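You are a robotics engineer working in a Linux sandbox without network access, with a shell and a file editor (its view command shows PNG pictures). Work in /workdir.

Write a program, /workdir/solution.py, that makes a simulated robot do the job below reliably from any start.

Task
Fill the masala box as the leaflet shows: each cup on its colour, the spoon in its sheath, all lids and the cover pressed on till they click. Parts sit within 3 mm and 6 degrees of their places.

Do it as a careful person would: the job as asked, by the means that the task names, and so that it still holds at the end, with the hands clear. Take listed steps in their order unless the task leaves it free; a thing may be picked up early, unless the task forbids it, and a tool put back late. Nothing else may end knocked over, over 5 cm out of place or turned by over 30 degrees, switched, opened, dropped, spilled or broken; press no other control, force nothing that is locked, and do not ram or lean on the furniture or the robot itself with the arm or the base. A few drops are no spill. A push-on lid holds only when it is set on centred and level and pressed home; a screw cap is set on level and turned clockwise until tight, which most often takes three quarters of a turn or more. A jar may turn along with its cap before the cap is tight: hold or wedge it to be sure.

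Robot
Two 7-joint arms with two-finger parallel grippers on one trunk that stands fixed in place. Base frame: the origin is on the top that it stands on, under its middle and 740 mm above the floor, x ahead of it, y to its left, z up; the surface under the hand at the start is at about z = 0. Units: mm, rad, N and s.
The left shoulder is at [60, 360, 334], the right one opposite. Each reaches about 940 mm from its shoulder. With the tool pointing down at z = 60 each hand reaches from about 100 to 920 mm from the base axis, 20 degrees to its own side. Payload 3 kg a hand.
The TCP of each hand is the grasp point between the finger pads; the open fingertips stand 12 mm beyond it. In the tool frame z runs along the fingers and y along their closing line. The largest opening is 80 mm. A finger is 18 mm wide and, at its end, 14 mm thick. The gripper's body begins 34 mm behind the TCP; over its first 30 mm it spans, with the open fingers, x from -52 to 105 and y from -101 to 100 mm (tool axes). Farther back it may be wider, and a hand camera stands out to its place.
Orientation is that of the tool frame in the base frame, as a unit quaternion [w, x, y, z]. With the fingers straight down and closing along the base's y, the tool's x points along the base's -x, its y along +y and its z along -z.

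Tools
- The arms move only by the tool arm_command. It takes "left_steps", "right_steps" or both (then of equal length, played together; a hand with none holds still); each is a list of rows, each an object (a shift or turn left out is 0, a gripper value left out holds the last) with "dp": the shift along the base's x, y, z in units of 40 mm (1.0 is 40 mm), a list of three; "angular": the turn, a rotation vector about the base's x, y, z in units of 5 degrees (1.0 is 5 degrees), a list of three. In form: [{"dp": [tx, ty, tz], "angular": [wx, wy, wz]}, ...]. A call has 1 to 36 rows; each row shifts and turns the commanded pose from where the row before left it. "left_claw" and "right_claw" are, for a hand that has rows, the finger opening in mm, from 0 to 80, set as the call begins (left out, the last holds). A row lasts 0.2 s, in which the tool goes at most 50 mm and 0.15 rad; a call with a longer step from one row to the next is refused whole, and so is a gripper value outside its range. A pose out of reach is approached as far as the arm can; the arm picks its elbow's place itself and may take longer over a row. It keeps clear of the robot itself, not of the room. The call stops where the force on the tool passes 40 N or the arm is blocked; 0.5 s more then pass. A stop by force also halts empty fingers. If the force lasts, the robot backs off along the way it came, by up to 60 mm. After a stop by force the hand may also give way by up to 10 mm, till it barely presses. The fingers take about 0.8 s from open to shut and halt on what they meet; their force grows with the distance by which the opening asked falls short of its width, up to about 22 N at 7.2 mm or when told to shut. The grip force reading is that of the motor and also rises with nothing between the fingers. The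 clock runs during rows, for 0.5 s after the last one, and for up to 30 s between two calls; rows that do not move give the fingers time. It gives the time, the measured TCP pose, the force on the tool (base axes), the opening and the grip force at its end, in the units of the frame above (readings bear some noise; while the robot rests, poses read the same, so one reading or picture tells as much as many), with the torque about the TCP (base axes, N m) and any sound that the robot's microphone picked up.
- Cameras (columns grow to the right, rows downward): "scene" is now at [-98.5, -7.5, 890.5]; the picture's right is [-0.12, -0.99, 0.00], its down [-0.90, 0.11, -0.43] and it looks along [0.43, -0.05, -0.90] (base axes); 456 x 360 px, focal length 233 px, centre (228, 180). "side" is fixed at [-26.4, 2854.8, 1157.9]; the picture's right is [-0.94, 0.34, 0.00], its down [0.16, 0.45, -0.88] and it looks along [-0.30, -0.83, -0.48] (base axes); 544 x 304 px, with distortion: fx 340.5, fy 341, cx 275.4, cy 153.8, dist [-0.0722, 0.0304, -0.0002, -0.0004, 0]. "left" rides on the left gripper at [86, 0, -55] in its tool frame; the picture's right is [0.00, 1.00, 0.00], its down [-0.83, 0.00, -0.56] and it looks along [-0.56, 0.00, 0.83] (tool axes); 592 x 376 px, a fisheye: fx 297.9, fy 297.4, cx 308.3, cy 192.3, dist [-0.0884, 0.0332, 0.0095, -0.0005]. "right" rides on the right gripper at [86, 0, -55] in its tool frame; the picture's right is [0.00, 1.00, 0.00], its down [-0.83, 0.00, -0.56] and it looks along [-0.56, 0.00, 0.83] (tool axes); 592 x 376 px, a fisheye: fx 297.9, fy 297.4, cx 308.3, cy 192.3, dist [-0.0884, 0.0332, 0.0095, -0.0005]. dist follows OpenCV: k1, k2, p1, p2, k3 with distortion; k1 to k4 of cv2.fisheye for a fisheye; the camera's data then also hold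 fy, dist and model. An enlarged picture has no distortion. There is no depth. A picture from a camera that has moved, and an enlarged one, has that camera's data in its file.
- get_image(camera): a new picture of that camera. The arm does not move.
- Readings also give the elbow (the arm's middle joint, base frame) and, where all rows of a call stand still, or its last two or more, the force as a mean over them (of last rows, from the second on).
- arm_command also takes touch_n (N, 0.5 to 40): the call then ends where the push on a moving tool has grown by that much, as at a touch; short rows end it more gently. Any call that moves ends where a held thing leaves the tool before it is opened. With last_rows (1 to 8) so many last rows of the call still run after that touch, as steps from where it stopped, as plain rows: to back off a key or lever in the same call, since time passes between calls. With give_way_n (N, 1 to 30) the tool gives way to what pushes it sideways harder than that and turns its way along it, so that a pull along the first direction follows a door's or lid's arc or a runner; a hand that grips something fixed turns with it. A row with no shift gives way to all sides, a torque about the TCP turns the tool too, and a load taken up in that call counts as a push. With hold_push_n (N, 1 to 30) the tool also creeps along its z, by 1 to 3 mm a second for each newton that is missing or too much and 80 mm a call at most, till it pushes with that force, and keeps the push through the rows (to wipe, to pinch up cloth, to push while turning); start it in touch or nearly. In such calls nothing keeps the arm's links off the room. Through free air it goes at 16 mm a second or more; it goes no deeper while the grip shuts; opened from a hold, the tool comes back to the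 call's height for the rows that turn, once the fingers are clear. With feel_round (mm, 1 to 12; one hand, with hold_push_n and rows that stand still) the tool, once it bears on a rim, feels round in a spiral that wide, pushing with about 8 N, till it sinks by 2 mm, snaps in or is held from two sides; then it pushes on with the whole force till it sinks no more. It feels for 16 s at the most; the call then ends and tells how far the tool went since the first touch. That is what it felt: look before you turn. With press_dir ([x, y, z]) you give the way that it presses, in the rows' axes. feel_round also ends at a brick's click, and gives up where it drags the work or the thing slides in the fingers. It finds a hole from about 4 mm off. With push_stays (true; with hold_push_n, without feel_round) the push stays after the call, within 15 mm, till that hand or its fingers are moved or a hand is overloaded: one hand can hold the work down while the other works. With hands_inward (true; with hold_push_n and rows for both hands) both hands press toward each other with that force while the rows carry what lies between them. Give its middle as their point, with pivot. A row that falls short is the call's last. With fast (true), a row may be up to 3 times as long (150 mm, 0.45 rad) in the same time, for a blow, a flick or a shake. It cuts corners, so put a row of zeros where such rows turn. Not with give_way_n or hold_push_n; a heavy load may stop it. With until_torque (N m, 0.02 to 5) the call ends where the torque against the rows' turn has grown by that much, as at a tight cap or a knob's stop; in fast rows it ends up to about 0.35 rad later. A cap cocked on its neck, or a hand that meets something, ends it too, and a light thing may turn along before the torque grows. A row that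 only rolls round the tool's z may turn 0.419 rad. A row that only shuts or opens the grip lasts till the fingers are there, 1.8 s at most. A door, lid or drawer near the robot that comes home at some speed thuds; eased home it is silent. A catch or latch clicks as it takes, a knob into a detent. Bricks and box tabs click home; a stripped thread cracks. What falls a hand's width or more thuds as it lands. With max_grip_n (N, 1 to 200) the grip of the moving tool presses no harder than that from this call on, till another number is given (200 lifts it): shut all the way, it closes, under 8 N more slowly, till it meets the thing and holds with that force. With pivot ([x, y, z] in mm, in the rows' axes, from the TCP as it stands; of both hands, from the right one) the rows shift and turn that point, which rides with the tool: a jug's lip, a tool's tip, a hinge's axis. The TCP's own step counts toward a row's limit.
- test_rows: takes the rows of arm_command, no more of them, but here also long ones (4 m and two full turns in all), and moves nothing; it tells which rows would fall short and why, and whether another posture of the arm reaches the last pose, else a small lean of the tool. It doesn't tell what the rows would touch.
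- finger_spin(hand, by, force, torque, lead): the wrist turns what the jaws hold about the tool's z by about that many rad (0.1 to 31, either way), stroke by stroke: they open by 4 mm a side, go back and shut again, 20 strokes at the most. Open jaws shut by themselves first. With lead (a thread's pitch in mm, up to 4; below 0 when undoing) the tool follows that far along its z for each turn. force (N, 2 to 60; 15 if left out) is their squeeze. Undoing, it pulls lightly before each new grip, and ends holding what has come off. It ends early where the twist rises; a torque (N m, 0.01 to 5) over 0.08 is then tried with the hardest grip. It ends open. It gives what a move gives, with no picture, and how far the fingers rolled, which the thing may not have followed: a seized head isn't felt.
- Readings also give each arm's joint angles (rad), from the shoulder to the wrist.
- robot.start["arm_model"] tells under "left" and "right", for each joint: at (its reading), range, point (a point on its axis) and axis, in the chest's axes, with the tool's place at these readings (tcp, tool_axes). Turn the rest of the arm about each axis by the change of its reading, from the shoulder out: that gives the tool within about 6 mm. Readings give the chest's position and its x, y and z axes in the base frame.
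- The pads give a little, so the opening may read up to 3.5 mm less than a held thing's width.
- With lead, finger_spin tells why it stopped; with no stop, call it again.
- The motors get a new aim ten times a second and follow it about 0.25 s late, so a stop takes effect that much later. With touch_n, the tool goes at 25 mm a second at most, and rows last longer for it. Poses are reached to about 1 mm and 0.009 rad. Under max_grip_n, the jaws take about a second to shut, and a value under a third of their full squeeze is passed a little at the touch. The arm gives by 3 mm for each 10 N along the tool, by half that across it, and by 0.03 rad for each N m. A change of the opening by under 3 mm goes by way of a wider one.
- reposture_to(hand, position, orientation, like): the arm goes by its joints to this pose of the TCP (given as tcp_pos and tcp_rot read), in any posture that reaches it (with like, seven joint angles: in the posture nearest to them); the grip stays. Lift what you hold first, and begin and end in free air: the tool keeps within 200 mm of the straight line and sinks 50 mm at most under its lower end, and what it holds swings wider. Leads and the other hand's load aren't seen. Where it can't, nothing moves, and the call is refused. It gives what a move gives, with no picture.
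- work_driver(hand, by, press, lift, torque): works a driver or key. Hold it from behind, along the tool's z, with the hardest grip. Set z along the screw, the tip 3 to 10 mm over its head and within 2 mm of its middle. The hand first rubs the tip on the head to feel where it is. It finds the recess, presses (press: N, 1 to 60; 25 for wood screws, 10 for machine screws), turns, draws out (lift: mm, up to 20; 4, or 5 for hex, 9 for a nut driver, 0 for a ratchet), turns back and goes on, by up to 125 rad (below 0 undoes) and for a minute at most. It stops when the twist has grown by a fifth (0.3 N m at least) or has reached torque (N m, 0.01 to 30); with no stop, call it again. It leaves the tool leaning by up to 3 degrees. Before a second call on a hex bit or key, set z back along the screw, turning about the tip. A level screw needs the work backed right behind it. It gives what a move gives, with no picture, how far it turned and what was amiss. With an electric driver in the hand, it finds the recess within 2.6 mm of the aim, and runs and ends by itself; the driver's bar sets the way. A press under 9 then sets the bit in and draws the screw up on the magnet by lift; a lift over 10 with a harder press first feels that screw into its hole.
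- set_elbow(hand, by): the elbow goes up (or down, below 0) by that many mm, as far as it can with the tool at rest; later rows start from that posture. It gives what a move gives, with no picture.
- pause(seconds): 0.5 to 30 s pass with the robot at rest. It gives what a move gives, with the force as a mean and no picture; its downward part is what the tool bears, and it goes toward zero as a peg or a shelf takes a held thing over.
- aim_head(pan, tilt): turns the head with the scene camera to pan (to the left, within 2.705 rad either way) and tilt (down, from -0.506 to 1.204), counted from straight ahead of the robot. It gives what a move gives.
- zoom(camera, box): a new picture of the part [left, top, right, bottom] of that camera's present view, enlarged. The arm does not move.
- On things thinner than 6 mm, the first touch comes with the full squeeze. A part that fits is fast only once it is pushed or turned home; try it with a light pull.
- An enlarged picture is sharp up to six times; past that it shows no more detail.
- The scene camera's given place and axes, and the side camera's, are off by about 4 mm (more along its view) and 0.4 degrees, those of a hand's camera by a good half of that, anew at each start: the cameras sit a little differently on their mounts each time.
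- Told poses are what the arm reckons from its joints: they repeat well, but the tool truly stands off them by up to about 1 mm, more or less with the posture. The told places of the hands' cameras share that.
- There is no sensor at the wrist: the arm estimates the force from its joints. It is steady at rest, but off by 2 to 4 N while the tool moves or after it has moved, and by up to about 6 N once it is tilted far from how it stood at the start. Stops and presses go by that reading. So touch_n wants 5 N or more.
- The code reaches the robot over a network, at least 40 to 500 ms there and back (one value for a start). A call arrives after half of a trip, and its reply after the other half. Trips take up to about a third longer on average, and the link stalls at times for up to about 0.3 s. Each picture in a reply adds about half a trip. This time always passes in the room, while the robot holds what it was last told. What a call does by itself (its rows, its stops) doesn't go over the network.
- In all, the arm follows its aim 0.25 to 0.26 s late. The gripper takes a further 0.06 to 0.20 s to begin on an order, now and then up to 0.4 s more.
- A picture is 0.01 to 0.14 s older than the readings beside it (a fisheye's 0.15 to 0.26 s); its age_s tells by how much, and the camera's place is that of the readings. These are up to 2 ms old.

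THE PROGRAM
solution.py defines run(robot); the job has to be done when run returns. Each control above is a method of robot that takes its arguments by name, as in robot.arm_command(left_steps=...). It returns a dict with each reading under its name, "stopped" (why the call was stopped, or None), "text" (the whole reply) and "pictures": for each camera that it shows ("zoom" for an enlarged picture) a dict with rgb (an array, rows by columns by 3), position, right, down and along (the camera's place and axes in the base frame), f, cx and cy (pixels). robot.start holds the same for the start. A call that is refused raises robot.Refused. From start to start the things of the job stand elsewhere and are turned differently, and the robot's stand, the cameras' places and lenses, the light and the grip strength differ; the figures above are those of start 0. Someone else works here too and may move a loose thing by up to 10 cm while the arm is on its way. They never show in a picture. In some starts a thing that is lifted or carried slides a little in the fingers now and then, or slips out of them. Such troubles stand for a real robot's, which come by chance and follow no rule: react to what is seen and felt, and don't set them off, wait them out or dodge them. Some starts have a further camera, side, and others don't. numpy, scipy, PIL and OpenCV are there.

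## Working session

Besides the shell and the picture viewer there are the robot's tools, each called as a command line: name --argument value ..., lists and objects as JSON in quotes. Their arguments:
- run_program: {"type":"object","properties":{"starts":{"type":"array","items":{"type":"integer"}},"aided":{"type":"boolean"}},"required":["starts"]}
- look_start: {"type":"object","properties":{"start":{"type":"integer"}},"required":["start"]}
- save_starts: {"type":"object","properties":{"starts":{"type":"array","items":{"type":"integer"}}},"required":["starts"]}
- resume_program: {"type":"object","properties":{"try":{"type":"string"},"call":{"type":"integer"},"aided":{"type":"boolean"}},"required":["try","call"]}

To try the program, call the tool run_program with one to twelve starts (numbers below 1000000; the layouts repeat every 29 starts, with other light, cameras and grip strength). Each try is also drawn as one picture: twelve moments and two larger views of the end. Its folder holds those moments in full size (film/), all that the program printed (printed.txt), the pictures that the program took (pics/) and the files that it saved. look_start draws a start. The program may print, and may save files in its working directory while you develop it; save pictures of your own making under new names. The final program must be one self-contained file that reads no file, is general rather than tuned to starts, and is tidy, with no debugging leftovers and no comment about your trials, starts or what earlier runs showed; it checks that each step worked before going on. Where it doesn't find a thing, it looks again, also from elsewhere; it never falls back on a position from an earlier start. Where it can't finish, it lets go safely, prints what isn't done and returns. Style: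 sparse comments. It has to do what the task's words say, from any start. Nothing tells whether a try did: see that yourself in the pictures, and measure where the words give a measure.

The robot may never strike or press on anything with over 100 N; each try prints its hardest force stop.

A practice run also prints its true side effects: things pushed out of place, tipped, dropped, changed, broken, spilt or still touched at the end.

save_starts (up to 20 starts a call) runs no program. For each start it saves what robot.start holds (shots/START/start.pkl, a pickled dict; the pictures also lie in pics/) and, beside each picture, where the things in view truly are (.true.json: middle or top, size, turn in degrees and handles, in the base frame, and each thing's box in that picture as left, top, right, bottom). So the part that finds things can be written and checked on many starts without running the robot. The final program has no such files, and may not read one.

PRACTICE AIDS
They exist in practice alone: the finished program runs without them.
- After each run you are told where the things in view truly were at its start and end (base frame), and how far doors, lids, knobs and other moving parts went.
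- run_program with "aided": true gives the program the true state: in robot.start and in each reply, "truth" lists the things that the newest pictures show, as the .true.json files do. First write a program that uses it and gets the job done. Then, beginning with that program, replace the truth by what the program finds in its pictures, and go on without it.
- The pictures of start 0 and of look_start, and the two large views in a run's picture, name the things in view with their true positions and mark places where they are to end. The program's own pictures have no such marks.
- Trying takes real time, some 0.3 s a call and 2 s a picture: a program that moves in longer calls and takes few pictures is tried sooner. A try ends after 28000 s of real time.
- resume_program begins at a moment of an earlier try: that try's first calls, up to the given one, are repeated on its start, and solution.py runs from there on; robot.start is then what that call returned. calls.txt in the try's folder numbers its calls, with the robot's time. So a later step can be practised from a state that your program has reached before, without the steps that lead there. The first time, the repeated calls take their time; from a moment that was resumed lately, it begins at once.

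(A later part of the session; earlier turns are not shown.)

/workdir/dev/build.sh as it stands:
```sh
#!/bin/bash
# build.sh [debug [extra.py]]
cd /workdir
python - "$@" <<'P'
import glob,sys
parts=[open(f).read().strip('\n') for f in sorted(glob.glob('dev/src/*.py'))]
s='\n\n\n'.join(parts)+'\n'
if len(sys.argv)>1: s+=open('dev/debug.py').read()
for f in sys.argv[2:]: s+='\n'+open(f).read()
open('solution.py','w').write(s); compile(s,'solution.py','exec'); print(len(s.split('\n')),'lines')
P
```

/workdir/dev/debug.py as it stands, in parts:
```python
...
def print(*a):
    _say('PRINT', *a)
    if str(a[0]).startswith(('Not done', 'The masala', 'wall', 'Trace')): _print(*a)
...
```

```bash
cd /workdir; dev/build.sh; md5sum solution.py; grep -n "!" runs/041_start5008/log.txt | grep -v "TOUCH\|heard" | cut -c1-330; grep -n "lower ->" runs/041_start5008/log.txt | awk '{$1=$1};1' | cut -c1-150
```

```text
1910 lines
b356dc5b96edd82f89fa3d8684571045  solution.py
73:[290 544]     ! {'hold_push_n': 6, 'press_dir': [0, 0, -1]} [] [[294.3, -45.3, 61.7]]
74:[291 562]     ! {'hold_push_n': 6, 'press_dir': [0, 0, -1], 'feel_round': 3} ['the left tool went since the first touch: [3.5, 0.3, -0.3]'] [[298.1, -45.4, 58.2]]
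95:[328 635]     ! {'hold_push_n': 6, 'press_dir': [0, 0, -1]} [] [[239.1, -19.6, 60.0]]
227:[576 1137]     ! {'hold_push_n': 6, 'press_dir': [0, 0, -1]} [] [[305.6, -106.8, 59.9]]
46:[245 459] lower -> 0.4 way [247.7 144.5 64.9] lean 10 yaw -0 off [ 0.3 -0.3 0.4] F [ 0.3 1.4 -0.5]
52:[254 477] lower -> 0.6 way [239.3 16. 56.4] lean 9 yaw 132 off [0.1 0.7 0.6] F [-1.3 0.8 2. ]
61:[272 513] lower -> 0.3 way [493.8 272.7 36. ] lean 0 yaw -50 off [ 0.2 -0.4 0.3] F [-0.5 -1.7 1. ]
67:[281 527] lower -> 0.2 way [494. 169. 66.2] lean 0 yaw -50 off [-0.3 -0.4 0.2] F [-1.7 -1.1 1.1]
72:[289 542] lower -> 4.8 way [294.3 -45.1 57.3] lean 0 yaw -58 off [ 0.1 -0.5 4.8] F [-0.1 -1.2 1.7]
83:[309 600] lower -> 0.1 way [413.1 245.4 37.9] lean 15 yaw 10 off [-0.1 -0. 0.1] F [0.4 1.1 0.9]
89:[319 617] lower -> -0.1 way [238.8 226.1 68.3] lean 15 yaw 20 off [ 0.4 0.2 -0.1] F [ 0.8 -0.1 1.8]
94:[327 633] lower -> 3.5 way [239.3 -20.5 59.6] lean 14 yaw -23 off [-0.4 0.3 3.5] F [-0.1 -0.1 -1.8]
104:[347 674] lower -> 0.8 way [374.7 442.8 25.9] lean 15 yaw 30 off [0.2 0.3 0.8] F [-0.2 -0.5 1.4]
110:[356 691] lower -> -0.1 way [533.5 433.8 56.9] lean 15 yaw 0 off [ 0.5 0.5 -0.1] F [ 0.1 -2.2 0.3]
115:[364 706] lower -> 1.0 way [288.9 18.7 59.8] lean 14 yaw -82 off [-0. -0.1 1. ] F [-1. -1.1 1. ]
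124:[381 745] lower -> 0.9 way [ 174.1 -249.1 27. ] lean 40 yaw -0 off [-0.7 -0. 0.9] F [ 2.7 -2.3 1.4]
130:[394 771] lower -> -1.4 way [237.6 433.5 58.9] lean 41 yaw 20 off [-0.2 -0.1 -1.4] F [ 1.8 -2. 2.4]
135:[403 788] lower -> 0.1 way [449.9 55.5 57.6] lean 40 yaw -30 off [ 0.8 -0.3 0.1] F [ 0.4 -1.6 1.7]
141:[413 806] lower -> 0.2 way [450.6 55.2 56. ] lean 15 yaw -40 off [0.4 0.1 0.2] F [ 0.2 -1.4 0.4]
146:[422 823] lower -> 0.3 way [245.3 -84. 59.9] lean 15 yaw 36 off [0.6 0. 0.3] F [ 0.4 -0.1 3. ]
155:[440 862] lower -> -0.4 way [ 300.9 -522.8 25.9] lean 15 yaw -60 off [-0.2 0.2 -0.4] F [-0.5 -0.2 0.8]
161:[450 881] lower -> -0.0 way [408.5 155.1 67.9] lean 15 yaw 60 off [-0.3 -0. -0. ] F [ 0.2 -0.1 1.7]
166:[458 896] lower -> 0.5 way [348.7 -5.7 59.3] lean 15 yaw 37 off [-0.1 0.1 0.5] F [1.6 1. 1.5]
175:[474 927] lower -> 0.2 way [ 265.6 -385.8 36. ] lean 0 yaw -160 off [-0.4 0.4 0.2] F [-1. 0.4 1.2]
183:[486 951] lower -> 0.4 way [323.7 169.8 66.1] lean 1 yaw -10 off [0.2 0.5 0.4] F [0.2 1.3 2.4]
188:[494 968] lower -> 1.4 way [356.5 -69.5 57.1] lean 1 yaw -23 off [ 0.3 -0.2 1.4] F [0. 0.1 1.4]
203:[538 1065] lower -> -0.4 way [200.9 325.6 34.7] lean 31 yaw 172 off [-0.1 -0.2 -0.4] F [-1.3 0.7 1.7]
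209:[547 1082] lower -> -1.3 way [354.9 177.3 45.4] lean 36 yaw 119 off [ 0.3 0.4 -1.3] F [-2.2 -0.8 0.4]
215:[558 1102] lower -> 0.4 way [357.1 174.6 37.9] lean 15 yaw -130 off [-0.9 0.5 0.4] F [-0.6 0.5 0.3]
221:[567 1117] lower -> -0.1 way [365.1 332.9 68.3] lean 15 yaw -100 off [-0.2 0. -0.1] F [-0.9 0.1 1.4]
226:[575 1135] lower -> 3.6 way [ 305.4 -107.5 59.8] lean 15 yaw 97 off [0.2 0.6 3.6] F [-0.3 1.1 -0.9]
234:[591 1168] lower -> -0.1 way [ 417.9 -345. 42.8] lean 0 yaw 180 off [ 0. 0.1 -0.1] F [-0.7 -1.5 1. ]
240:[600 1185] lower -> 1.0 way [296.4 -44.4 84.4] lean 0 yaw 117 off [ 0.2 -0.1 1. ] F [-0.8 -1.4 -2. ]
```

```bash
cd /workdir; sed -n '1,96p' runs/041_start5008/log.txt | grep -v "^        <" | sed 's/  */ /g' | cut -c1-190; sed -n '218,230p' runs/041_start5008/log.txt | sed 's/  */ /g' | cut -c1-190
```

```text
[ 0 0] survey ()
[153 281] survey -> None 
[165 307] calibrate -> None left [ 2.5 2.1 -2. ] [ 1.6 -2.4 0.1]
[177 333] calibrate -> None right [ 3.4 0.3 -4.5] [ 0.8 2.2 -0.1]
[177 333] survey ()
[237 442] survey -> None 
[237 442] choose -> (right, <spoon [ 4.3 0. 53.1] t170.0 y180.0 s0.00>, <spoon [251.2 145.9 12. ] t0.0 y0.0 s0.67>) pitch -10
[237 442] pick (right, <spoon [ 4.3 0. 53.1] t170.0 y180.0 s0.00>, <spoon [251.2 145.9 12. ] t0.0 y0.0 s0.67>)
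[238 447] grip -> 28.0 
[242 453] measure -> <spoon [252.7 144.5 11.9] t0.0 y-0.2 s0.75> err [ 0.7 -0.5 -0.1] tilt 0 yaw 0.0
[245 459] lower -> 0.4 way [247.7 144.5 64.9] lean 10 yaw -0 off [ 0.3 -0.3 0.4] F [ 0.3 1.4 -0.5]
[246 461] grip -> 16.0 
[247 463] set_in (right, B<box [294.8 -45.8 -0.3] t0.0 y132.2 s0.83>)
[251 470] measure_load -> None [ 5.6 1.7 52.5] ax [-9.1 -1.9] s0.75 err [ 0.6 -0.5 0.1] tilt 2 yaw 132.0
[251 470] measure -> <box [295.1 -45.4 -0.3] t0.0 y132.2 s0.77> err [ 1.1 -0.4 -0.3] tilt 0 yaw 132.0
[254 477] ! arm_command stopped in row 12 (right hand): TOUCH; the com []
[254 477] lower -> 0.6 way [239.3 16. 56.4] lean 9 yaw 132 off [0.1 0.7 0.6] F [-1.3 0.8 2. ]
[255 478] grip -> 25.8 
[258 482] sits -> True <spoon [237.5 18.8 4.3] t0.1 y132.4 s0.74> box err [ 0.9 0.1 -0.2] tilt 0 yaw 132.0
[258 482] fill (salt)
[264 495] inspect -> None left <cup salt [493.3 169.6 12.5] t0.0 s0.76> err [-0.7 0.6 -0. ] tilt 0
[264 495] choose -> (left, <lid [ 0. 0. 24.5] t180.0 s0.00>, <lid [493.1 273.2 11.5] t0.0 s0.61>) pitch 0
[264 495] pick (left, <lid [ 0. 0. 24.5] t180.0 s0.00>, <lid [493.1 273.2 11.5] t0.0 s0.61>)
[265 503] grip -> 29.6 
[269 506] measure -> <lid [493.8 272.7 11.5] t0.0 s0.63> err [-0.2 -0.3 -0.5] tilt 0
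[272 513] lower -> 0.3 way [493.8 272.7 36. ] lean 0 yaw -50 off [ 0.2 -0.4 0.3] F [-0.5 -1.7 1. ]
[273 514] grip -> 12.6 
[274 517] press_on (left, B<cup salt [493.3 169.6 12.5] t0.0 s0.76>, 13)
[278 520] measure_load -> None [ 0.7 -0. 23.7] ax [ 0.2 -0.1] s0.61 err [-0.1 -0.1 0.7] tilt 0
[278 520] measure -> <cup salt [493.4 169.6 12.5] t0.0 s0.63> err [-0.6 0.6 0. ] tilt 0
[281 527] ! arm_command stopped in row 11 (left hand): TOUCH; the comm ['heard: snap']
[281 527] lower -> 0.2 way [494. 169. 66.2] lean 0 yaw -50 off [-0.3 -0.4 0.2] F [-1.7 -1.1 1.1]
[282 530] set_in (left, B<box [294.9 -44.9 -0.2] t0.0 y132.2 s0.83>)
[286 534] measure_load -> None [ 1.2 0.2 53.4] ax [-0.2 -0.3] s0.57 err [-0.7 0.7 1.6] tilt 0
[286 534] measure -> <box [293.7 -44.4 -0.1] t0.0 y131.7 s0.75> err [-0.3 0.6 -0.1] tilt 0 yaw 132.0
[289 542] ! arm_command stopped in row 21 (left hand): TOUCH; the comm []
[289 542] lower -> 4.8 way [294.3 -45.1 57.3] lean 0 yaw -58 off [ 0.1 -0.5 4.8] F [-0.1 -1.2 1.7]
[290 544] ! {'hold_push_n': 6, 'press_dir': [0, 0, -1]} [] [[294.3, -45.3, 61.7]]
[291 562] ! {'hold_push_n': 6, 'press_dir': [0, 0, -1], 'feel_round': 3} ['the left tool went since the first touch: [3.5, 0.3, -0.3]'] [[298.1, -45.4, 58.2]]
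[292 564] grip -> 25.8 
[295 568] sits -> True <capped salt [297.8 -45. 4.8] t0.5 s0.63> box err [-0.4 0.5 -0. ] tilt 0 yaw 127.0
[295 568] fill (chilli)
[301 583] inspect -> None right <cup chilli [238.8 225. 12.3] t0.0 s0.79> err [ 0.8 -1. -0.2] tilt 0
[301 583] choose -> (right, <lid [-6.8 0. 25.5] t165.0 s0.00>, <lid [410.8 246.4 11.5] t0.0 s0.71>) pitch 15
[301 583] pick (right, <lid [-6.8 0. 25.5] t165.0 s0.00>, <lid [410.8 246.4 11.5] t0.0 s0.71>)
[302 589] grip -> 29.8 
[306 593] measure -> <lid [413.1 245.4 11.5] t0.0 s0.75> err [ 1.1 -0.6 -0.5] tilt 0
[309 600] lower -> 0.1 way [413.1 245.4 37.9] lean 15 yaw 10 off [-0.1 -0. 0.1] F [0.4 1.1 0.9]
[310 601] grip -> 12.6 
[311 604] press_on (right, B<cup chilli [238.8 225. 12.3] t0.0 s0.79>, 13)
[316 610] measure_load -> None [-6.5 -0.6 25.6] ax [14.9 -0. ] s0.76 err [ 1.2 -0.9 -0.1] tilt 0
[316 610] measure -> <cup chilli [238.7 225.4 11.9] t0.0 s0.76> err [ 0.7 -0.6 -0.6] tilt 0
[319 617] ! arm_command stopped in row 11 (right hand): TOUCH; the com ['heard: snap']
[319 617] lower -> -0.1 way [238.8 226.1 68.3] lean 15 yaw 20 off [ 0.4 0.2 -0.1] F [ 0.8 -0.1 1.8]
[320 620] set_in (right, B<box [296.6 -44.5 -0. ] t0.0 y127.2 s0.83>)
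[324 625] measure_load -> None [-13.4 -0.4 53.9] ax [14.3 -0.1] s0.70 err [ 0.7 -0.5 1. ] tilt 0
[324 625] measure -> <box [297.7 -45.3 0.1] t0.0 y127.4 s0.88> err [ 0.7 -0.3 0.1] tilt 0 yaw 127.0
[327 633] ! arm_command stopped in row 21 (right hand): TOUCH; the com []
[327 633] lower -> 3.5 way [239.3 -20.5 59.6] lean 14 yaw -23 off [-0.4 0.3 3.5] F [-0.1 -0.1 -1.8]
[328 635] ! {'hold_push_n': 6, 'press_dir': [0, 0, -1]} [] [[239.1, -19.6, 60.0]]
[329 637] grip -> 26.6 
[564 1110] measure_load -> None [-6.7 0.5 25.3] ax [14.7 0.1] s0.75 err [ 0.3 -0.1 0.6] tilt 0
[564 1110] measure -> <cup coriander [365.6 332.8 12.2] t0.0 s0.76> err [ 0.6 -0.2 -0.3] tilt 0
[567 1117] ! arm_command stopped in row 11 (right hand): TOUCH; the com ['heard: snap']
[567 1117] lower -> -0.1 way [365.1 332.9 68.3] lean 15 yaw -100 off [-0.2 0. -0.1] F [-0.9 0.1 1.4]
[568 1119] set_in (right, B<box [297.7 -45.2 -0.5] t0.0 y127.4 s0.83>)
[572 1126] measure_load -> None [-12.9 -0.1 54.5] ax [14.4 -0.4] s0.71 err [ 0.4 -0.7 0.5] tilt 0
[572 1126] measure -> <box [297.9 -45.2 -0.2] t0.0 y127.3 s0.88> err [ 0.9 -0.2 -0.2] tilt 0 yaw 127.0
[575 1135] ! arm_command stopped in row 21 (right hand): TOUCH; the com []
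[575 1135] lower -> 3.6 way [ 305.4 -107.5 59.8] lean 15 yaw 97 off [0.2 0.6 3.6] F [-0.3 1.1 -0.9]
[576 1137] ! {'hold_push_n': 6, 'press_dir': [0, 0, -1]} [] [[305.6, -106.8, 59.9]]
[577 1139] grip -> 25.8 
[580 1144] sits -> True <capped coriander [ 306.3 -108. 3.9] t0.0 s0.78> box err [0.9 0.2 0. ] tilt 0 yaw 127.0
[580 1144] choose -> (left, <cover [ 0. 0. 28.] t180.0 s0.00>, <cover [ 418.3 -346.3 13.3] t0.7 s0.79>) pitch 0
```

```bash
cd /workdir; cat > solution.py <<'P'
def run(robot):
    print(robot.start["stopped"])
    print("\n".join(l for l in robot.start["text"].split("\n") if not l.startswith("truth"))[:1200])
P
```

```text
(no output)
```

resume_program --try "040_start5008" --call 212 --aided true

```text
start 5008: the program ran to its end; ended at 405 s after 0 calls; force stops 0; side effects: dabba lid is still touched; picture: runs/042_start5008/film.png
truly, at the start (base frame, mm): masala box middle [294.0, -45.0, 33.0], turned 42.0 degrees; salt cup middle [494.0, 169.0, 31.0], turned -173.0 degrees; turmeric cup middle [408.0, 155.0, 31.0], turned -90.0 degrees; pepper cup middle [534.0, 434.0, 19.0], turned -50.0 degrees; chilli cup middle [238.0, 226.0, 31.0], turned -45.0 degrees; cardamom cup middle [238.0, 434.0, 19.0], turned 176.0 degrees; coriander cup middle [365.0, 333.0, 31.0], turned -69.0 degrees; fenugreek cup middle [324.0, 170.0, 31.0], turned -105.0 degrees; spice spoon middle [252.0, 145.0, 41.0], turned -90.0 degrees; cup lid middle [375.0, 443.0, 12.0], turned -38.0 degrees; cup lid middle [412.0, 246.0, 24.0], turned 175.0 degrees; cup lid middle [203.0, 326.0, 20.0], turned -87.0 degrees; cup lid middle [494.0, 273.0, 24.0], turned 0.0 degrees; cup lid middle [174.0, -249.0, 12.0], turned 7.0 degrees; cup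 lid middle [265.0, -385.0, 24.0], turned 104.0 degrees; cup lid middle [300.0, -522.0, 12.0], turned 74.0 degrees
truly, at the end (base frame, mm): masala box middle [294.0, -45.0, 33.0], turned 42.0 degrees; salt cup middle [294.0, -46.0, 23.0], turned 180.0 degrees; turmeric cup middle [408.0, 155.0, 31.0], turned -90.0 degrees; pepper cup middle [558.0, 433.0, 109.0], turned -50.0 degrees; chilli cup middle [233.0, -25.0, 23.0], turned -83.0 degrees; cardamom cup middle [238.0, 434.0, 19.0], turned 176.0 degrees; coriander cup middle [365.0, 333.0, 31.0], turned -70.0 degrees; fenugreek cup middle [324.0, 170.0, 31.0], turned -105.0 degrees; spice spoon middle [237.0, 18.0, 33.0], turned 43.0 degrees; cup lid middle [558.0, 433.0, 132.0], turned -68.0 degrees; cup lid middle [233.0, -25.0, 46.0], turned 78.0 degrees; cup lid middle [203.0, 326.0, 20.0], turned -87.0 degrees; cup lid middle [294.0, -46.0, 46.0], turned -8.0 degrees; cup lid middle [174.0, -249.0, 12.0], turned 7.0 degrees; cup lid middle [265.0, -385.0, 24.0], turned 104.0 degrees; cup lid middle [300.0, -522.0, 12.0], turned 74.0 degrees
None
time: 405.1
left_tcp_pos: [559.1, 433.2, 147.1]
left_tcp_rot: [-0.131, 0.002, 0.991, 0.001]
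left_wrist_force: [1.4, -0.8, -0.6]
left_moment: [0.26, 0.19, -0.06]
left_width: 12.8
left_grip_force: 21.8
left_joint angles: [0.072, 0.284, -0.209, 2.18, 0.024, 0.944, -0.157]
left_elbow: [227.1, 365.3, 615.1]
right_tcp_pos: [330.0, -520.3, 519.6]
right_tcp_rot: [0.0, 0.002, 1.0, -0.002]
right_wrist_force: [-0.5, -0.3, -0.7]
right_moment: [-0.02, -0.21, 0.01]
right_width: 25.8
right_grip_force: 0.1
right_joint angles: [-0.539, -0.744, 0.003, 2.258, 0.0, 1.625, -0.534]
right_elbow: [-71.0, -281.0, 621.9]
left joints allow a turn about the tool's z of: [3.665, -2.793]
chest position: [-0.1, 0.0, 334.1]
chest axes: [[1.0, 0.0, 0.0], [0.0, 1.0, 0.0], [0.0, 0.0, 1.0]]
head pan, tilt: [-0.147, 1.119]
```

```bash
cd /workdir; cp solution.py dev/peek.py; dev/build.sh; md5sum solution.py
```

```text
1910 lines
b356dc5b96edd82f89fa3d8684571045  solution.py
```

run_program --starts '[5013,5014,5015,5016,5017,5018,5019,5020,5021,5022,5023,5024]'

```text
start 5013: the program ran to its end; ended at 624 s after 402 calls; force stops 0; side effects: none; picture: runs/043_start5013/film.png
truly, at the start (base frame, mm): masala box middle [394.0, -231.0, 33.0], turned -97.0 degrees; salt cup middle [459.0, 50.0, 31.0], turned -158.0 degrees; turmeric cup middle [163.0, 8.0, 19.0], turned 69.0 degrees; pepper cup middle [419.0, -43.0, 31.0], turned 1.0 degrees; chilli cup middle [526.0, 180.0, 31.0], turned 122.0 degrees; cardamom cup middle [572.0, 25.0, 19.0], turned 112.0 degrees; coriander cup middle [325.0, -43.0, 31.0], turned -140.0 degrees; fenugreek cup middle [284.0, 74.0, 31.0], turned 9.0 degrees; cup lid middle [429.0, 247.0, 12.0], turned 159.0 degrees; cup lid middle [332.0, 233.0, 12.0], turned -76.0 degrees; cup lid middle [184.0, 179.0, 12.0], turned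 92.0 degrees; cup lid middle [215.0, -134.0, 12.0], turned -39.0 degrees; cup lid middle [179.0, -292.0, 12.0], turned -158.0 degrees; cup lid middle [252.0, -402.0, 24.0], turned -47.0 degrees; cup lid middle [169.0, -652.0, 12.0], turned 50.0 degrees; window cover middle [427.0, -621.0, 30.0], turned -7.0 degrees
truly, at the end (base frame, mm): masala box middle [394.0, -232.0, 33.0], turned -97.0 degrees; salt cup middle [394.0, -232.0, 23.0], turned -136.0 degrees; turmeric cup middle [386.0, -296.0, 23.0], turned 42.0 degrees; pepper cup middle [445.0, -271.0, 23.0], turned -86.0 degrees; chilli cup middle [453.0, -208.0, 23.0], turned -15.0 degrees; cardamom cup middle [403.0, -169.0, 23.0], turned 114.0 degrees; coriander cup middle [344.0, -193.0, 23.0], turned -138.0 degrees; fenugreek cup middle [336.0, -256.0, 23.0], turned 62.0 degrees; spice spoon middle [478.0, -243.0, 33.0], turned -97.0 degrees; cup lid middle [394.0, -232.0, 46.0], turned 132.0 degrees; cup lid middle [445.0, -271.0, 46.0], turned 127.0 degrees; cup lid middle [403.0, -169.0, 46.0], turned -175.0 degrees; cup lid middle [453.0, -208.0, 46.0], turned -177.0 degrees; cup lid middle [344.0, -193.0, 46.0], turned -136.0 degrees; cup lid middle [336.0, -256.0, 46.0], turned -54.0 degrees; cup lid middle [386.0, -296.0, 46.0], turned 112.0 degrees
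The masala box is filled and closed.

start 5014: the program ran to its end; ended at 1133 s after 678 calls; force stops 0; side effects: none; picture: runs/043_start5014/film.png
truly, at the start (base frame, mm): masala box middle [403.0, -165.0, 33.0], turned -96.0 degrees; salt cup middle [487.0, 21.0, 31.0], turned 142.0 degrees; turmeric cup middle [571.0, 169.0, 19.0], turned -178.0 degrees; pepper cup middle [418.0, 181.0, 31.0], turned 129.0 degrees; chilli cup middle [161.0, 227.0, 19.0], turned 7.0 degrees; cardamom cup middle [419.0, 340.0, 19.0], turned 57.0 degrees; coriander cup middle [333.0, 243.0, 31.0], turned -105.0 degrees; fenugreek cup middle [166.0, 154.0, 19.0], turned 169.0 degrees; spice spoon middle [252.0, 45.0, 41.0], turned -90.0 degrees; cup lid middle [267.0, 354.0, 12.0], turned -42.0 degrees; cup lid middle [216.0, -55.0, 12.0], turned 20.0 degrees; cup lid middle [571.0, 292.0, 12.0], turned 21.0 degrees; cup lid middle [176.0, 35.0, 12.0], turned -174.0 degrees; cup lid middle [207.0, -343.0, 21.0], turned -94.0 degrees; cup lid middle [205.0, -611.0, 18.0], turned -92.0 degrees; window cover middle [418.0, -445.0, 30.0], turned -90.0 degrees
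truly, at the end (base frame, mm): masala box middle [403.0, -164.0, 33.0], turned -96.0 degrees; salt cup middle [403.0, -165.0, 23.0], turned 117.0 degrees; turmeric cup middle [396.0, -229.0, 23.0], turned 116.0 degrees; pepper cup middle [455.0, -201.0, 23.0], turned -56.0 degrees; chilli cup middle [462.0, -138.0, 23.0], turned 111.0 degrees; cardamom cup middle [409.0, -100.0, 23.0], turned -99.0 degrees; coriander cup middle [351.0, -127.0, 23.0], turned -161.0 degrees; fenugreek cup middle [345.0, -192.0, 23.0], turned -77.0 degrees; spice spoon middle [487.0, -173.0, 33.0], turned -96.0 degrees; cup lid middle [396.0, -229.0, 46.0], turned 30.0 degrees; cup lid middle [455.0, -201.0, 46.0], turned -139.0 degrees; cup lid middle [403.0, -165.0, 46.0], turned 34.0 degrees; cup lid middle [409.0, -100.0, 46.0], turned 71.0 degrees; cup lid middle [351.0, -127.0, 46.0], turned -180.0 degrees; cup lid middle [345.0, -192.0, 46.0], turned 60.0 degrees; cup lid middle [462.0, -138.0, 46.0], turned -29.0 degrees
salt cup capped and seated: the lid slipped out of the left hand
picking up what fell: the lid is out of reach
pepper cup capped and seated: the lid slipped out of the left hand
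The masala box is filled and closed.

start 5015: the program ran to its end; ended at 3180 s after 1955 calls; force stops 0; side effects: none; picture: runs/043_start5015/film.png
truly, at the start (base frame, mm): masala box middle [326.0, -191.0, 33.0], turned -93.0 degrees; salt cup middle [354.0, 64.0, 31.0], turned -4.0 degrees; turmeric cup middle [113.0, 42.0, 19.0], turned 68.0 degrees; pepper cup middle [269.0, 267.0, 26.0], turned -74.0 degrees; chilli cup middle [522.0, 113.0, 19.0], turned 12.0 degrees; cardamom cup middle [262.0, 5.0, 31.0], turned 53.0 degrees; coriander cup middle [120.0, 152.0, 19.0], turned -102.0 degrees; fenugreek cup middle [131.0, -117.0, 19.0], turned -32.0 degrees; cup lid middle [357.0, 287.0, 12.0], turned -20.0 degrees; cup lid middle [508.0, 253.0, 12.0], turned -6.0 degrees; cup lid middle [181.0, 232.0, 23.0], turned -9.0 degrees; cup lid middle [275.0, 111.0, 24.0], turned -3.0 degrees; cup lid middle [147.0, -254.0, 12.0], turned -49.0 degrees; cup lid middle [383.0, -389.0, 24.0], turned 101.0 degrees; window cover middle [366.0, -589.0, 30.0], turned 165.0 degrees; masala leaflet middle [592.0, -195.0, 133.0], turned -90.0 degrees
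truly, at the end (base frame, mm): masala box middle [326.0, -191.0, 33.0], turned -93.0 degrees; salt cup middle [354.0, 64.0, 31.0], turned -4.0 degrees; turmeric cup middle [428.0, 9.0, 31.0], turned 78.0 degrees; pepper cup middle [269.0, 267.0, 26.0], turned -74.0 degrees; chilli cup middle [522.0, 113.0, 19.0], turned 12.0 degrees; cardamom cup middle [410.0, 172.0, 31.0], turned 93.0 degrees; coriander cup middle [120.0, 152.0, 19.0], turned -102.0 degrees; fenugreek cup middle [131.0, -117.0, 19.0], turned -32.0 degrees; spice spoon middle [411.0, -195.0, 33.0], turned -4.0 degrees; cup lid middle [357.0, 287.0, 12.0], turned -20.0 degrees; cup lid middle [508.0, 253.0, 12.0], turned -6.0 degrees; cup lid middle [180.0, 232.0, 23.0], turned -9.0 degrees; cup lid middle [275.0, 111.0, 24.0], turned -3.0 degrees; cup lid middle [274.0, 16.0, 24.0], turned -98.0 degrees; cup lid middle [282.0, 405.0, 12.0], turned -24.0 degrees; cup lid middle [383.0, -389.0, 24.0], turned 101.0 degrees
p what fell: the spoon is out of reach
picking up what fell: the right arm cannot get there
picking up what fell: the right arm cannot get there
spoon in its sheath: no way in to the spoon was found
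picking up what fell: the spoon is out of reach
picking up what fell: the right arm cannot get there
picking up what fell: the spoon is not as it seemed
picking up what fell: the right arm cannot get there
spoon in its sheath: no way in to the spoon was found
picking up what fell: the spoon is out of reach
picking up what fell: the spoon is out of reach
picking up what fell: the spoon is out of reach
spoon in its sheath: no way in to the spoon was found
picking up what fell: the spoon is out of reach
picking up what fell: the spoon is out of reach
picking up what fell: the spoon is out of reach
picking up what fell: the spoon is out of reach
picking up what fell: the spoon is out of reach
spoon in its sheath: no way in to the spoon was found
picking up what fell: the spoon is out of reach
picking up what fell: the spoon is out of reach
picking up what fell: the spoon is out of reach
picking up what fell: the spoon is out of reach
spoon in its sheath: no way in to the spoon was found
picking up what fell: the spoon is out of reach
picking up what fell: the spoon is out of reach
picking up what fell: the spoon is out of reach
picking up what fell: the right arm cannot get there
spoon in its sheath: no way in to the spoon was found
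picking up what fell: the spoon is out of reach
picking up what fell: the spoon is out of reach
picking up what fell: the spoon is out of reach
picking up what fell: the spoon is out of reach
picking up what fell: the spoon is out of reach
spoon in its sheath: no way in to the spoon was found
picking up what fell: the spoon is out of reach
picking up what fell: the spoon is out of reach
spoon in its sheath: no way in to the spoon was found
picking up what fell: the spoon is out of reach
picking up what fell: the spoon is out of reach
picking up what fell: the spoon is out of reach
picking up what fell: the spoon is out of reach
picking up what fell: the spoon is out of reach
picking up what fell: the spoon is out of reach
spoon in its sheath: no way in to the spoon was found
Not done: spoon in its sheath; salt cup capped and seated; chilli cup capped and seated; pepper cup capped and seated; cardamom cup capped and seated; turmeric cup capped and seated; fenugreek cup capped and seated; coriander cup capped and seated; cover pressed on

start 5016: the program ran to its end; ended at 703 s after 416 calls; force stops 0; side effects: none; picture: runs/043_start5016/film.png
truly, at the start (base frame, mm): masala box middle [372.0, -145.0, 33.0], turned -90.0 degrees; salt cup middle [487.0, 55.0, 31.0], turned -90.0 degrees; turmeric cup middle [327.0, 20.0, 31.0], turned 169.0 degrees; pepper cup middle [467.0, 338.0, 19.0], turned 115.0 degrees; chilli cup middle [363.0, 111.0, 31.0], turned -104.0 degrees; cardamom cup middle [410.0, -8.0, 26.0], turned -71.0 degrees; coriander cup middle [312.0, 349.0, 19.0], turned -143.0 degrees; fenugreek cup middle [582.0, 176.0, 19.0], turned 17.0 degrees; spice spoon middle [252.0, 45.0, 41.0], turned -90.0 degrees; cup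 lid middle [161.0, 225.0, 12.0], turned -72.0 degrees; cup lid middle [185.0, 42.0, 12.0], turned -87.0 degrees; cup lid middle [221.0, 333.0, 12.0], turned 16.0 degrees; cup lid middle [270.0, 133.0, 24.0], turned 46.0 degrees; cup lid middle [205.0, -310.0, 22.0], turned -153.0 degrees; cup lid middle [204.0, -214.0, 12.0], turned -169.0 degrees; window cover middle [416.0, -420.0, 30.0], turned -88.0 degrees
truly, at the end (base frame, mm): masala box middle [373.0, -146.0, 33.0], turned -90.0 degrees; salt cup middle [373.0, -146.0, 23.0], turned -120.0 degrees; turmeric cup middle [373.0, -210.0, 23.0], turned 159.0 degrees; pepper cup middle [428.0, -178.0, 23.0], turned -115.0 degrees; chilli cup middle [429.0, -113.0, 23.0], turned -94.0 degrees; cardamom cup middle [372.0, -81.0, 23.0], turned -50.0 degrees; coriander cup middle [318.0, -114.0, 23.0], turned -163.0 degrees; fenugreek cup middle [317.0, -178.0, 23.0], turned 16.0 degrees; spice spoon middle [458.0, -146.0, 33.0], turned -89.0 degrees; cup lid middle [373.0, -210.0, 46.0], turned -22.0 degrees; cup lid middle [373.0, -146.0, 46.0], turned -96.0 degrees; cup lid middle [317.0, -178.0, 46.0], turned -174.0 degrees; cup lid middle [429.0, -113.0, 46.0], turned 46.0 degrees; cup lid middle [318.0, -114.0, 46.0], turned 85.0 degrees; cup lid middle [428.0, -178.0, 46.0], turned -39.0 degrees; cup lid middle [372.0, -81.0, 46.0], turned 0.0 degrees
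The masala box is filled and closed.

start 5017: the program ran to its end; ended at 757 s after 453 calls; force stops 0; side effects: none; picture: runs/043_start5017/film.png
truly, at the start (base frame, mm): masala box middle [401.0, -46.0, 33.0], turned -82.0 degrees; salt cup middle [408.0, 157.0, 31.0], turned 142.0 degrees; turmeric cup middle [322.0, 117.0, 31.0], turned -161.0 degrees; pepper cup middle [571.0, 282.0, 19.0], turned 77.0 degrees; chilli cup middle [408.0, 255.0, 31.0], turned -90.0 degrees; cardamom cup middle [431.0, 441.0, 19.0], turned -64.0 degrees; coriander cup middle [547.0, 368.0, 25.0], turned 149.0 degrees; fenugreek cup middle [322.0, 205.0, 31.0], turned 83.0 degrees; spice spoon middle [252.0, 145.0, 41.0], turned -90.0 degrees; cup lid middle [303.0, 391.0, 24.0], turned 31.0 degrees; cup lid middle [190.0, 155.0, 18.0], turned 155.0 degrees; cup lid middle [223.0, 56.0, 12.0], turned -164.0 degrees; cup lid middle [208.0, 300.0, 22.0], turned 88.0 degrees; cup lid middle [207.0, -427.0, 21.0], turned -1.0 degrees; cup lid middle [166.0, -251.0, 12.0], turned 110.0 degrees; window cover middle [384.0, -329.0, 30.0], turned -13.0 degrees
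truly, at the end (base frame, mm): masala box middle [401.0, -46.0, 33.0], turned -82.0 degrees; salt cup middle [402.0, -46.0, 23.0], turned 120.0 degrees; turmeric cup middle [409.0, -109.0, 23.0], turned -124.0 degrees; pepper cup middle [460.0, -71.0, 23.0], turned 65.0 degrees; chilli cup middle [452.0, -7.0, 23.0], turned -113.0 degrees; cardamom cup middle [393.0, 18.0, 23.0], turned 143.0 degrees; coriander cup middle [343.0, -21.0, 23.0], turned 27.0 degrees; fenugreek cup middle [351.0, -85.0, 23.0], turned 150.0 degrees; spice spoon middle [485.0, -34.0, 33.0], turned -83.0 degrees; cup lid middle [460.0, -71.0, 46.0], turned 69.0 degrees; cup lid middle [452.0, -7.0, 46.0], turned 73.0 degrees; cup lid middle [402.0, -46.0, 46.0], turned -136.0 degrees; cup lid middle [351.0, -85.0, 46.0], turned 146.0 degrees; cup lid middle [343.0, -21.0, 46.0], turned 5.0 degrees; cup lid middle [393.0, 18.0, 46.0], turned 50.0 degrees; cup lid middle [409.0, -109.0, 46.0], turned 117.0 degrees
The masala box is filled and closed.

start 5018: the program ran to its end; ended at 746 s after 508 calls; force stops 0; side effects: none; picture: runs/043_start5018/film.png
truly, at the start (base frame, mm): masala box middle [399.0, -150.0, 33.0], turned -101.0 degrees; salt cup middle [578.0, 185.0, 19.0], turned 142.0 degrees; turmeric cup middle [186.0, -54.0, 19.0], turned -1.0 degrees; pepper cup middle [363.0, 130.0, 31.0], turned 171.0 degrees; chilli cup middle [195.0, 23.0, 25.0], turned 81.0 degrees; cardamom cup middle [480.0, 286.0, 31.0], turned 14.0 degrees; coriander cup middle [173.0, 248.0, 19.0], turned 31.0 degrees; fenugreek cup middle [336.0, 35.0, 31.0], turned 171.0 degrees; spice spoon middle [252.0, 45.0, 41.0], turned -90.0 degrees; cup lid middle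 [466.0, 188.0, 24.0], turned -159.0 degrees; cup lid middle [369.0, 349.0, 12.0], turned 55.0 degrees; cup lid middle [332.0, 258.0, 24.0], turned -172.0 degrees; cup lid middle [218.0, 140.0, 24.0], turned -173.0 degrees; cup lid middle [221.0, -309.0, 20.0], turned -14.0 degrees; cup lid middle [241.0, -538.0, 24.0], turned 149.0 degrees; window cover middle [449.0, -546.0, 29.0], turned 54.0 degrees
truly, at the end (base frame, mm): masala box middle [399.0, -150.0, 33.0], turned -100.0 degrees; salt cup middle [400.0, -151.0, 23.0], turned 132.0 degrees; turmeric cup middle [387.0, -213.0, 23.0], turned -12.0 degrees; pepper cup middle [448.0, -191.0, 23.0], turned 111.0 degrees; chilli cup middle [461.0, -129.0, 23.0], turned 70.0 degrees; cardamom cup middle [411.0, -86.0, 23.0], turned -57.0 degrees; coriander cup middle [351.0, -109.0, 23.0], turned 51.0 degrees; fenugreek cup middle [340.0, -172.0, 23.0], turned -119.0 degrees; spice spoon middle [483.0, -165.0, 33.0], turned -101.0 degrees; cup lid middle [400.0, -151.0, 46.0], turned -179.0 degrees; cup lid middle [448.0, -191.0, 46.0], turned 35.0 degrees; cup lid middle [461.0, -129.0, 46.0], turned -172.0 degrees; cup lid middle [411.0, -86.0, 46.0], turned 146.0 degrees; cup lid middle [351.0, -109.0, 46.0], turned -67.0 degrees; cup lid middle [340.0, -172.0, 46.0], turned -176.0 degrees; cup lid middle [387.0, -213.0, 46.0], turned -141.0 degrees
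salt cup capped and seated: the lid slipped out of the left hand
The masala box is filled and closed.

start 5019: the program ran to its end; ended at 673 s after 431 calls; force stops 0; side effects: none; picture: runs/043_start5019/film.png
truly, at the start (base frame, mm): masala box middle [363.0, -271.0, 33.0], turned -91.0 degrees; salt cup middle [172.0, 83.0, 19.0], turned 131.0 degrees; turmeric cup middle [345.0, -81.0, 31.0], turned 165.0 degrees; pepper cup middle [355.0, 249.0, 19.0], turned 70.0 degrees; chilli cup middle [230.0, 248.0, 19.0], turned 70.0 degrees; cardamom cup middle [509.0, 76.0, 31.0], turned 138.0 degrees; coriander cup middle [465.0, 219.0, 25.0], turned 173.0 degrees; fenugreek cup middle [324.0, 101.0, 31.0], turned -180.0 degrees; spice spoon middle [252.0, -55.0, 41.0], turned -90.0 degrees; cup lid middle [180.0, -42.0, 12.0], turned 65.0 degrees; cup lid middle [198.0, -173.0, 12.0], turned 163.0 degrees; cup lid middle [252.0, 155.0, 24.0], turned -90.0 degrees; cup lid middle [454.0, -20.0, 24.0], turned 8.0 degrees; cup lid middle [264.0, -499.0, 24.0], turned 99.0 degrees; cup lid middle [205.0, -291.0, 12.0], turned 158.0 degrees; cup lid middle [205.0, -637.0, 21.0], turned -26.0 degrees
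truly, at the end (base frame, mm): masala box middle [365.0, -271.0, 33.0], turned -92.0 degrees; salt cup middle [365.0, -272.0, 23.0], turned -161.0 degrees; turmeric cup middle [362.0, -336.0, 23.0], turned 143.0 degrees; pepper cup middle [420.0, -305.0, 23.0], turned -132.0 degrees; chilli cup middle [421.0, -242.0, 23.0], turned 178.0 degrees; cardamom cup middle [366.0, -208.0, 23.0], turned 86.0 degrees; coriander cup middle [310.0, -239.0, 23.0], turned 171.0 degrees; fenugreek cup middle [308.0, -302.0, 23.0], turned 149.0 degrees; spice spoon middle [449.0, -274.0, 33.0], turned -91.0 degrees; cup lid middle [366.0, -208.0, 46.0], turned 163.0 degrees; cup lid middle [420.0, -305.0, 46.0], turned -159.0 degrees; cup lid middle [421.0, -242.0, 46.0], turned -23.0 degrees; cup lid middle [365.0, -272.0, 46.0], turned -4.0 degrees; cup lid middle [308.0, -302.0, 46.0], turned 168.0 degrees; cup lid middle [310.0, -239.0, 46.0], turned 47.0 degrees; cup lid middle [362.0, -336.0, 46.0], turned 64.0 degrees
The masala box is filled and closed.

start 5020: the program ran to its end; ended at 973 s after 478 calls; force stops 0; side effects: none; picture: runs/043_start5020/film.png
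truly, at the start (base frame, mm): masala box middle [349.0, -155.0, 33.0], turned -171.0 degrees; salt cup middle [387.0, 74.0, 31.0], turned 81.0 degrees; turmeric cup middle [160.0, -97.0, 19.0], turned -3.0 degrees; pepper cup middle [312.0, 320.0, 25.0], turned 24.0 degrees; chilli cup middle [441.0, 155.0, 31.0], turned -94.0 degrees; cardamom cup middle [546.0, 176.0, 25.0], turned 85.0 degrees; coriander cup middle [472.0, 270.0, 31.0], turned -35.0 degrees; fenugreek cup middle [560.0, 264.0, 19.0], turned -8.0 degrees; spice spoon middle [252.0, 45.0, 41.0], turned -90.0 degrees; cup lid middle [176.0, 37.0, 12.0], turned 159.0 degrees; cup lid middle [153.0, 233.0, 12.0], turned 175.0 degrees; cup lid middle [221.0, 345.0, 12.0], turned 52.0 degrees; cup lid middle [245.0, 204.0, 24.0], turned 84.0 degrees; cup lid middle [152.0, -261.0, 12.0], turned 176.0 degrees; cup lid middle [160.0, -550.0, 12.0], turned 28.0 degrees; cup lid middle [295.0, -616.0, 18.0], turned -83.0 degrees
truly, at the end (base frame, mm): masala box middle [348.0, -155.0, 33.0], turned -171.0 degrees; salt cup middle [349.0, -155.0, 23.0], turned 60.0 degrees; turmeric cup middle [285.0, -166.0, 23.0], turned 65.0 degrees; pepper cup middle [325.0, -215.0, 23.0], turned 85.0 degrees; chilli cup middle [389.0, -205.0, 23.0], turned 175.0 degrees; cardamom cup middle [412.0, -145.0, 23.0], turned -66.0 degrees; coriander cup middle [371.0, -95.0, 23.0], turned -56.0 degrees; fenugreek cup middle [308.0, -105.0, 23.0], turned 81.0 degrees; spice spoon middle [362.0, -239.0, 33.0], turned -171.0 degrees; cup lid middle [349.0, -155.0, 46.0], turned 149.0 degrees; cup lid middle [285.0, -166.0, 46.0], turned -36.0 degrees; cup lid middle [308.0, -105.0, 46.0], turned 71.0 degrees; cup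 lid middle [325.0, -215.0, 46.0], turned 103.0 degrees; cup lid middle [371.0, -95.0, 46.0], turned 55.0 degrees; cup lid middle [412.0, -145.0, 46.0], turned -23.0 degrees; cup lid middle [389.0, -205.0, 46.0], turned 29.0 degrees
The masala box is filled and closed.

start 5021: the program ran to its end; ended at 758 s after 478 calls; force stops 0; side effects: none; picture: runs/043_start5021/film.png
truly, at the start (base frame, mm): masala box middle [397.0, -188.0, 33.0], turned -90.0 degrees; salt cup middle [431.0, 44.0, 31.0], turned 59.0 degrees; turmeric cup middle [343.0, -1.0, 27.0], turned -77.0 degrees; pepper cup middle [407.0, 283.0, 31.0], turned -60.0 degrees; chilli cup middle [195.0, 118.0, 25.0], turned 55.0 degrees; cardamom cup middle [438.0, 152.0, 31.0], turned 114.0 degrees; coriander cup middle [292.0, 262.0, 31.0], turned 175.0 degrees; fenugreek cup middle [563.0, 249.0, 19.0], turned 70.0 degrees; cup lid middle [203.0, -72.0, 12.0], turned -159.0 degrees; cup lid middle [285.0, 115.0, 24.0], turned -3.0 degrees; cup lid middle [208.0, 235.0, 22.0], turned -59.0 degrees; cup lid middle [260.0, 352.0, 12.0], turned 131.0 degrees; cup lid middle [401.0, -363.0, 24.0], turned -42.0 degrees; cup lid middle [156.0, -259.0, 12.0], turned -97.0 degrees; window cover middle [389.0, -547.0, 30.0], turned 91.0 degrees; masala leaflet middle [644.0, -109.0, 133.0], turned -91.0 degrees
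truly, at the end (base frame, mm): masala box middle [397.0, -188.0, 33.0], turned -91.0 degrees; salt cup middle [397.0, -189.0, 23.0], turned 68.0 degrees; turmeric cup middle [396.0, -253.0, 23.0], turned -129.0 degrees; pepper cup middle [453.0, -220.0, 23.0], turned 140.0 degrees; chilli cup middle [453.0, -156.0, 23.0], turned 74.0 degrees; cardamom cup middle [398.0, -124.0, 23.0], turned 144.0 degrees; coriander cup middle [343.0, -156.0, 23.0], turned 154.0 degrees; fenugreek cup middle [342.0, -220.0, 23.0], turned 70.0 degrees; spice spoon middle [482.0, -189.0, 33.0], turned -90.0 degrees; cup lid middle [397.0, -189.0, 46.0], turned -130.0 degrees; cup lid middle [453.0, -156.0, 46.0], turned -23.0 degrees; cup lid middle [342.0, -220.0, 46.0], turned 143.0 degrees; cup lid middle [396.0, -253.0, 46.0], turned -89.0 degrees; cup lid middle [453.0, -220.0, 46.0], turned -7.0 degrees; cup lid middle [343.0, -156.0, 46.0], turned 162.0 degrees; cup lid middle [398.0, -124.0, 46.0], turned -136.0 degrees
The masala box is filled and closed.

start 5022: the program ran to its end; ended at 601 s after 399 calls; force stops 0; side effects: none; picture: runs/043_start5022/film.png
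truly, at the start (base frame, mm): masala box middle [407.0, -167.0, 33.0], turned -95.0 degrees; salt cup middle [556.0, 155.0, 19.0], turned 91.0 degrees; turmeric cup middle [205.0, -158.0, 19.0], turned 2.0 degrees; pepper cup middle [483.0, 111.0, 31.0], turned -99.0 degrees; chilli cup middle [253.0, 215.0, 31.0], turned 74.0 degrees; cardamom cup middle [443.0, 341.0, 19.0], turned 20.0 degrees; coriander cup middle [289.0, 346.0, 19.0], turned -53.0 degrees; fenugreek cup middle [358.0, 132.0, 31.0], turned -115.0 degrees; spice spoon middle [252.0, 45.0, 41.0], turned -90.0 degrees; cup lid middle [398.0, 243.0, 24.0], turned -146.0 degrees; cup lid middle [166.0, 184.0, 12.0], turned 97.0 degrees; cup lid middle [180.0, -49.0, 12.0], turned 21.0 degrees; cup lid middle [506.0, 242.0, 24.0], turned -18.0 degrees; cup lid middle [183.0, -245.0, 12.0], turned 136.0 degrees; cup lid middle [305.0, -607.0, 20.0], turned -32.0 degrees; window cover middle [418.0, -445.0, 30.0], turned -90.0 degrees
truly, at the end (base frame, mm): masala box middle [407.0, -167.0, 33.0], turned -95.0 degrees; salt cup middle [407.0, -167.0, 23.0], turned 85.0 degrees; turmeric cup middle [400.0, -231.0, 23.0], turned -3.0 degrees; pepper cup middle [459.0, -205.0, 23.0], turned 75.0 degrees; chilli cup middle [466.0, -140.0, 23.0], turned 88.0 degrees; cardamom cup middle [412.0, -103.0, 23.0], turned -65.0 degrees; coriander cup middle [355.0, -130.0, 23.0], turned -78.0 degrees; fenugreek cup middle [348.0, -194.0, 23.0], turned -150.0 degrees; spice spoon middle [492.0, -175.0, 33.0], turned -96.0 degrees; cup lid middle [466.0, -140.0, 46.0], turned -171.0 degrees; cup lid middle [400.0, -231.0, 46.0], turned 131.0 degrees; cup lid middle [459.0, -205.0, 46.0], turned -165.0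 degrees; cup lid middle [407.0, -167.0, 46.0], turned -44.0 degrees; cup lid middle [355.0, -130.0, 46.0], turned 90.0 degrees; cup lid middle [348.0, -194.0, 46.0], turned -31.0 degrees; cup lid middle [412.0, -103.0, 46.0], turned 112.0 degrees
The masala box is filled and closed.

start 5023: the program ran to its end; ended at 612 s after 402 calls; force stops 0; side effects: none; picture: runs/043_start5023/film.png
truly, at the start (base frame, mm): masala box middle [372.0, -245.0, 33.0], turned -90.0 degrees; salt cup middle [582.0, 38.0, 19.0], turned -112.0 degrees; turmeric cup middle [425.0, 248.0, 19.0], turned 13.0 degrees; pepper cup middle [494.0, -87.0, 31.0], turned -3.0 degrees; chilli cup middle [366.0, 122.0, 31.0], turned -179.0 degrees; cardamom cup middle [545.0, 153.0, 25.0], turned -6.0 degrees; coriander cup middle [329.0, 218.0, 25.0], turned 96.0 degrees; fenugreek cup middle [220.0, -245.0, 19.0], turned -55.0 degrees; spice spoon middle [252.0, -55.0, 41.0], turned -90.0 degrees; cup lid middle [174.0, -61.0, 12.0], turned 29.0 degrees; cup lid middle [388.0, -78.0, 24.0], turned 4.0 degrees; cup lid middle [246.0, 197.0, 24.0], turned 25.0 degrees; cup lid middle [402.0, 35.0, 24.0], turned 31.0 degrees; cup lid middle [239.0, -403.0, 22.0], turned -37.0 degrees; cup lid middle [238.0, -580.0, 24.0], turned 27.0 degrees; cup lid middle [173.0, -678.0, 12.0], turned 102.0 degrees
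truly, at the end (base frame, mm): masala box middle [373.0, -246.0, 33.0], turned -90.0 degrees; salt cup middle [373.0, -246.0, 23.0], turned -152.0 degrees; turmeric cup middle [373.0, -309.0, 23.0], turned 133.0 degrees; pepper cup middle [428.0, -278.0, 23.0], turned 177.0 degrees; chilli cup middle [429.0, -214.0, 23.0], turned 71.0 degrees; cardamom cup middle [373.0, -182.0, 23.0], turned -75.0 degrees; coriander cup middle [318.0, -213.0, 23.0], turned 65.0 degrees; fenugreek cup middle [318.0, -277.0, 23.0], turned -66.0 degrees; spice spoon middle [458.0, -246.0, 33.0], turned -91.0 degrees; cup lid middle [428.0, -278.0, 46.0], turned -131.0 degrees; cup lid middle [429.0, -214.0, 46.0], turned 164.0 degrees; cup lid middle [373.0, -309.0, 46.0], turned 115.0 degrees; cup lid middle [373.0, -246.0, 46.0], turned 80.0 degrees; cup lid middle [318.0, -213.0, 46.0], turned -109.0 degrees; cup lid middle [318.0, -277.0, 46.0], turned 97.0 degrees; cup lid middle [373.0, -182.0, 46.0], turned -98.0 degrees
The masala box is filled and closed.

start 5024: the program ran to its end; ended at 947 s after 700 calls; force stops 0; side effects: none; picture: runs/043_start5024/film.png
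truly, at the start (base frame, mm): masala box middle [339.0, -49.0, 33.0], turned 91.0 degrees; salt cup middle [491.0, 176.0, 31.0], turned -175.0 degrees; turmeric cup middle [500.0, 12.0, 19.0], turned -81.0 degrees; pepper cup middle [555.0, 269.0, 19.0], turned 173.0 degrees; chilli cup middle [408.0, 255.0, 31.0], turned -90.0 degrees; cardamom cup middle [334.0, 291.0, 31.0], turned 14.0 degrees; coriander cup middle [563.0, 349.0, 19.0], turned 23.0 degrees; fenugreek cup middle [166.0, 105.0, 19.0], turned 171.0 degrees; spice spoon middle [252.0, 145.0, 41.0], turned -90.0 degrees; cup lid middle [324.0, 135.0, 24.0], turned 68.0 degrees; cup lid middle [308.0, 440.0, 12.0], turned -27.0 degrees; cup lid middle [205.0, 423.0, 18.0], turned -111.0 degrees; cup lid middle [239.0, 305.0, 24.0], turned -116.0 degrees; cup lid middle [152.0, 26.0, 12.0], turned -90.0 degrees; cup lid middle [157.0, -144.0, 12.0], turned 80.0 degrees; cup lid middle [296.0, -503.0, 20.0], turned -71.0 degrees
truly, at the end (base frame, mm): masala box middle [339.0, -49.0, 33.0], turned 91.0 degrees; salt cup middle [340.0, -49.0, 23.0], turned -134.0 degrees; turmeric cup middle [337.0, 15.0, 23.0], turned -160.0 degrees; pepper cup middle [284.0, -18.0, 23.0], turned 94.0 degrees; chilli cup middle [284.0, -83.0, 23.0], turned -69.0 degrees; cardamom cup middle [341.0, -113.0, 23.0], turned -134.0 degrees; coriander cup middle [412.0, 242.0, 31.0], turned -56.0 degrees; fenugreek cup middle [394.0, -15.0, 23.0], turned 172.0 degrees; spice spoon middle [254.0, -51.0, 33.0], turned 92.0 degrees; cup lid middle [340.0, -49.0, 46.0], turned 59.0 degrees; cup lid middle [337.0, 15.0, 46.0], turned -156.0 degrees; cup lid middle [412.0, 242.0, 54.0], turned -160.0 degrees; cup lid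 middle [394.0, -15.0, 46.0], turned -85.0 degrees; cup lid middle [341.0, -113.0, 46.0], turned 152.0 degrees; cup lid middle [284.0, -18.0, 46.0], turned 52.0 degrees; cup lid middle [284.0, -83.0, 46.0], turned -20.0 degrees
coriander cup capped and seated: there is no place to put the capped down
coriander cup capped and seated: there is no place to put the capped down
coriander cup capped and seated: there is no place to put the capped down
coriander cup capped and seated: there is no place to put the capped down
coriander cup capped and seated: there is no place to put the capped down
coriander cup capped and seated: there is no place to put the capped down
coriander cup capped and seated: there is no place to put the capped down
coriander cup capped and seated: there is no place to put the capped down
coriander cup capped and seated: there is no place to put the capped down
coriander cup capped and seated: there is no place to put the capped down
while clearing the hands: there is no place to put the capped down
Not done: coriander cup capped and seated; cover pressed on
```

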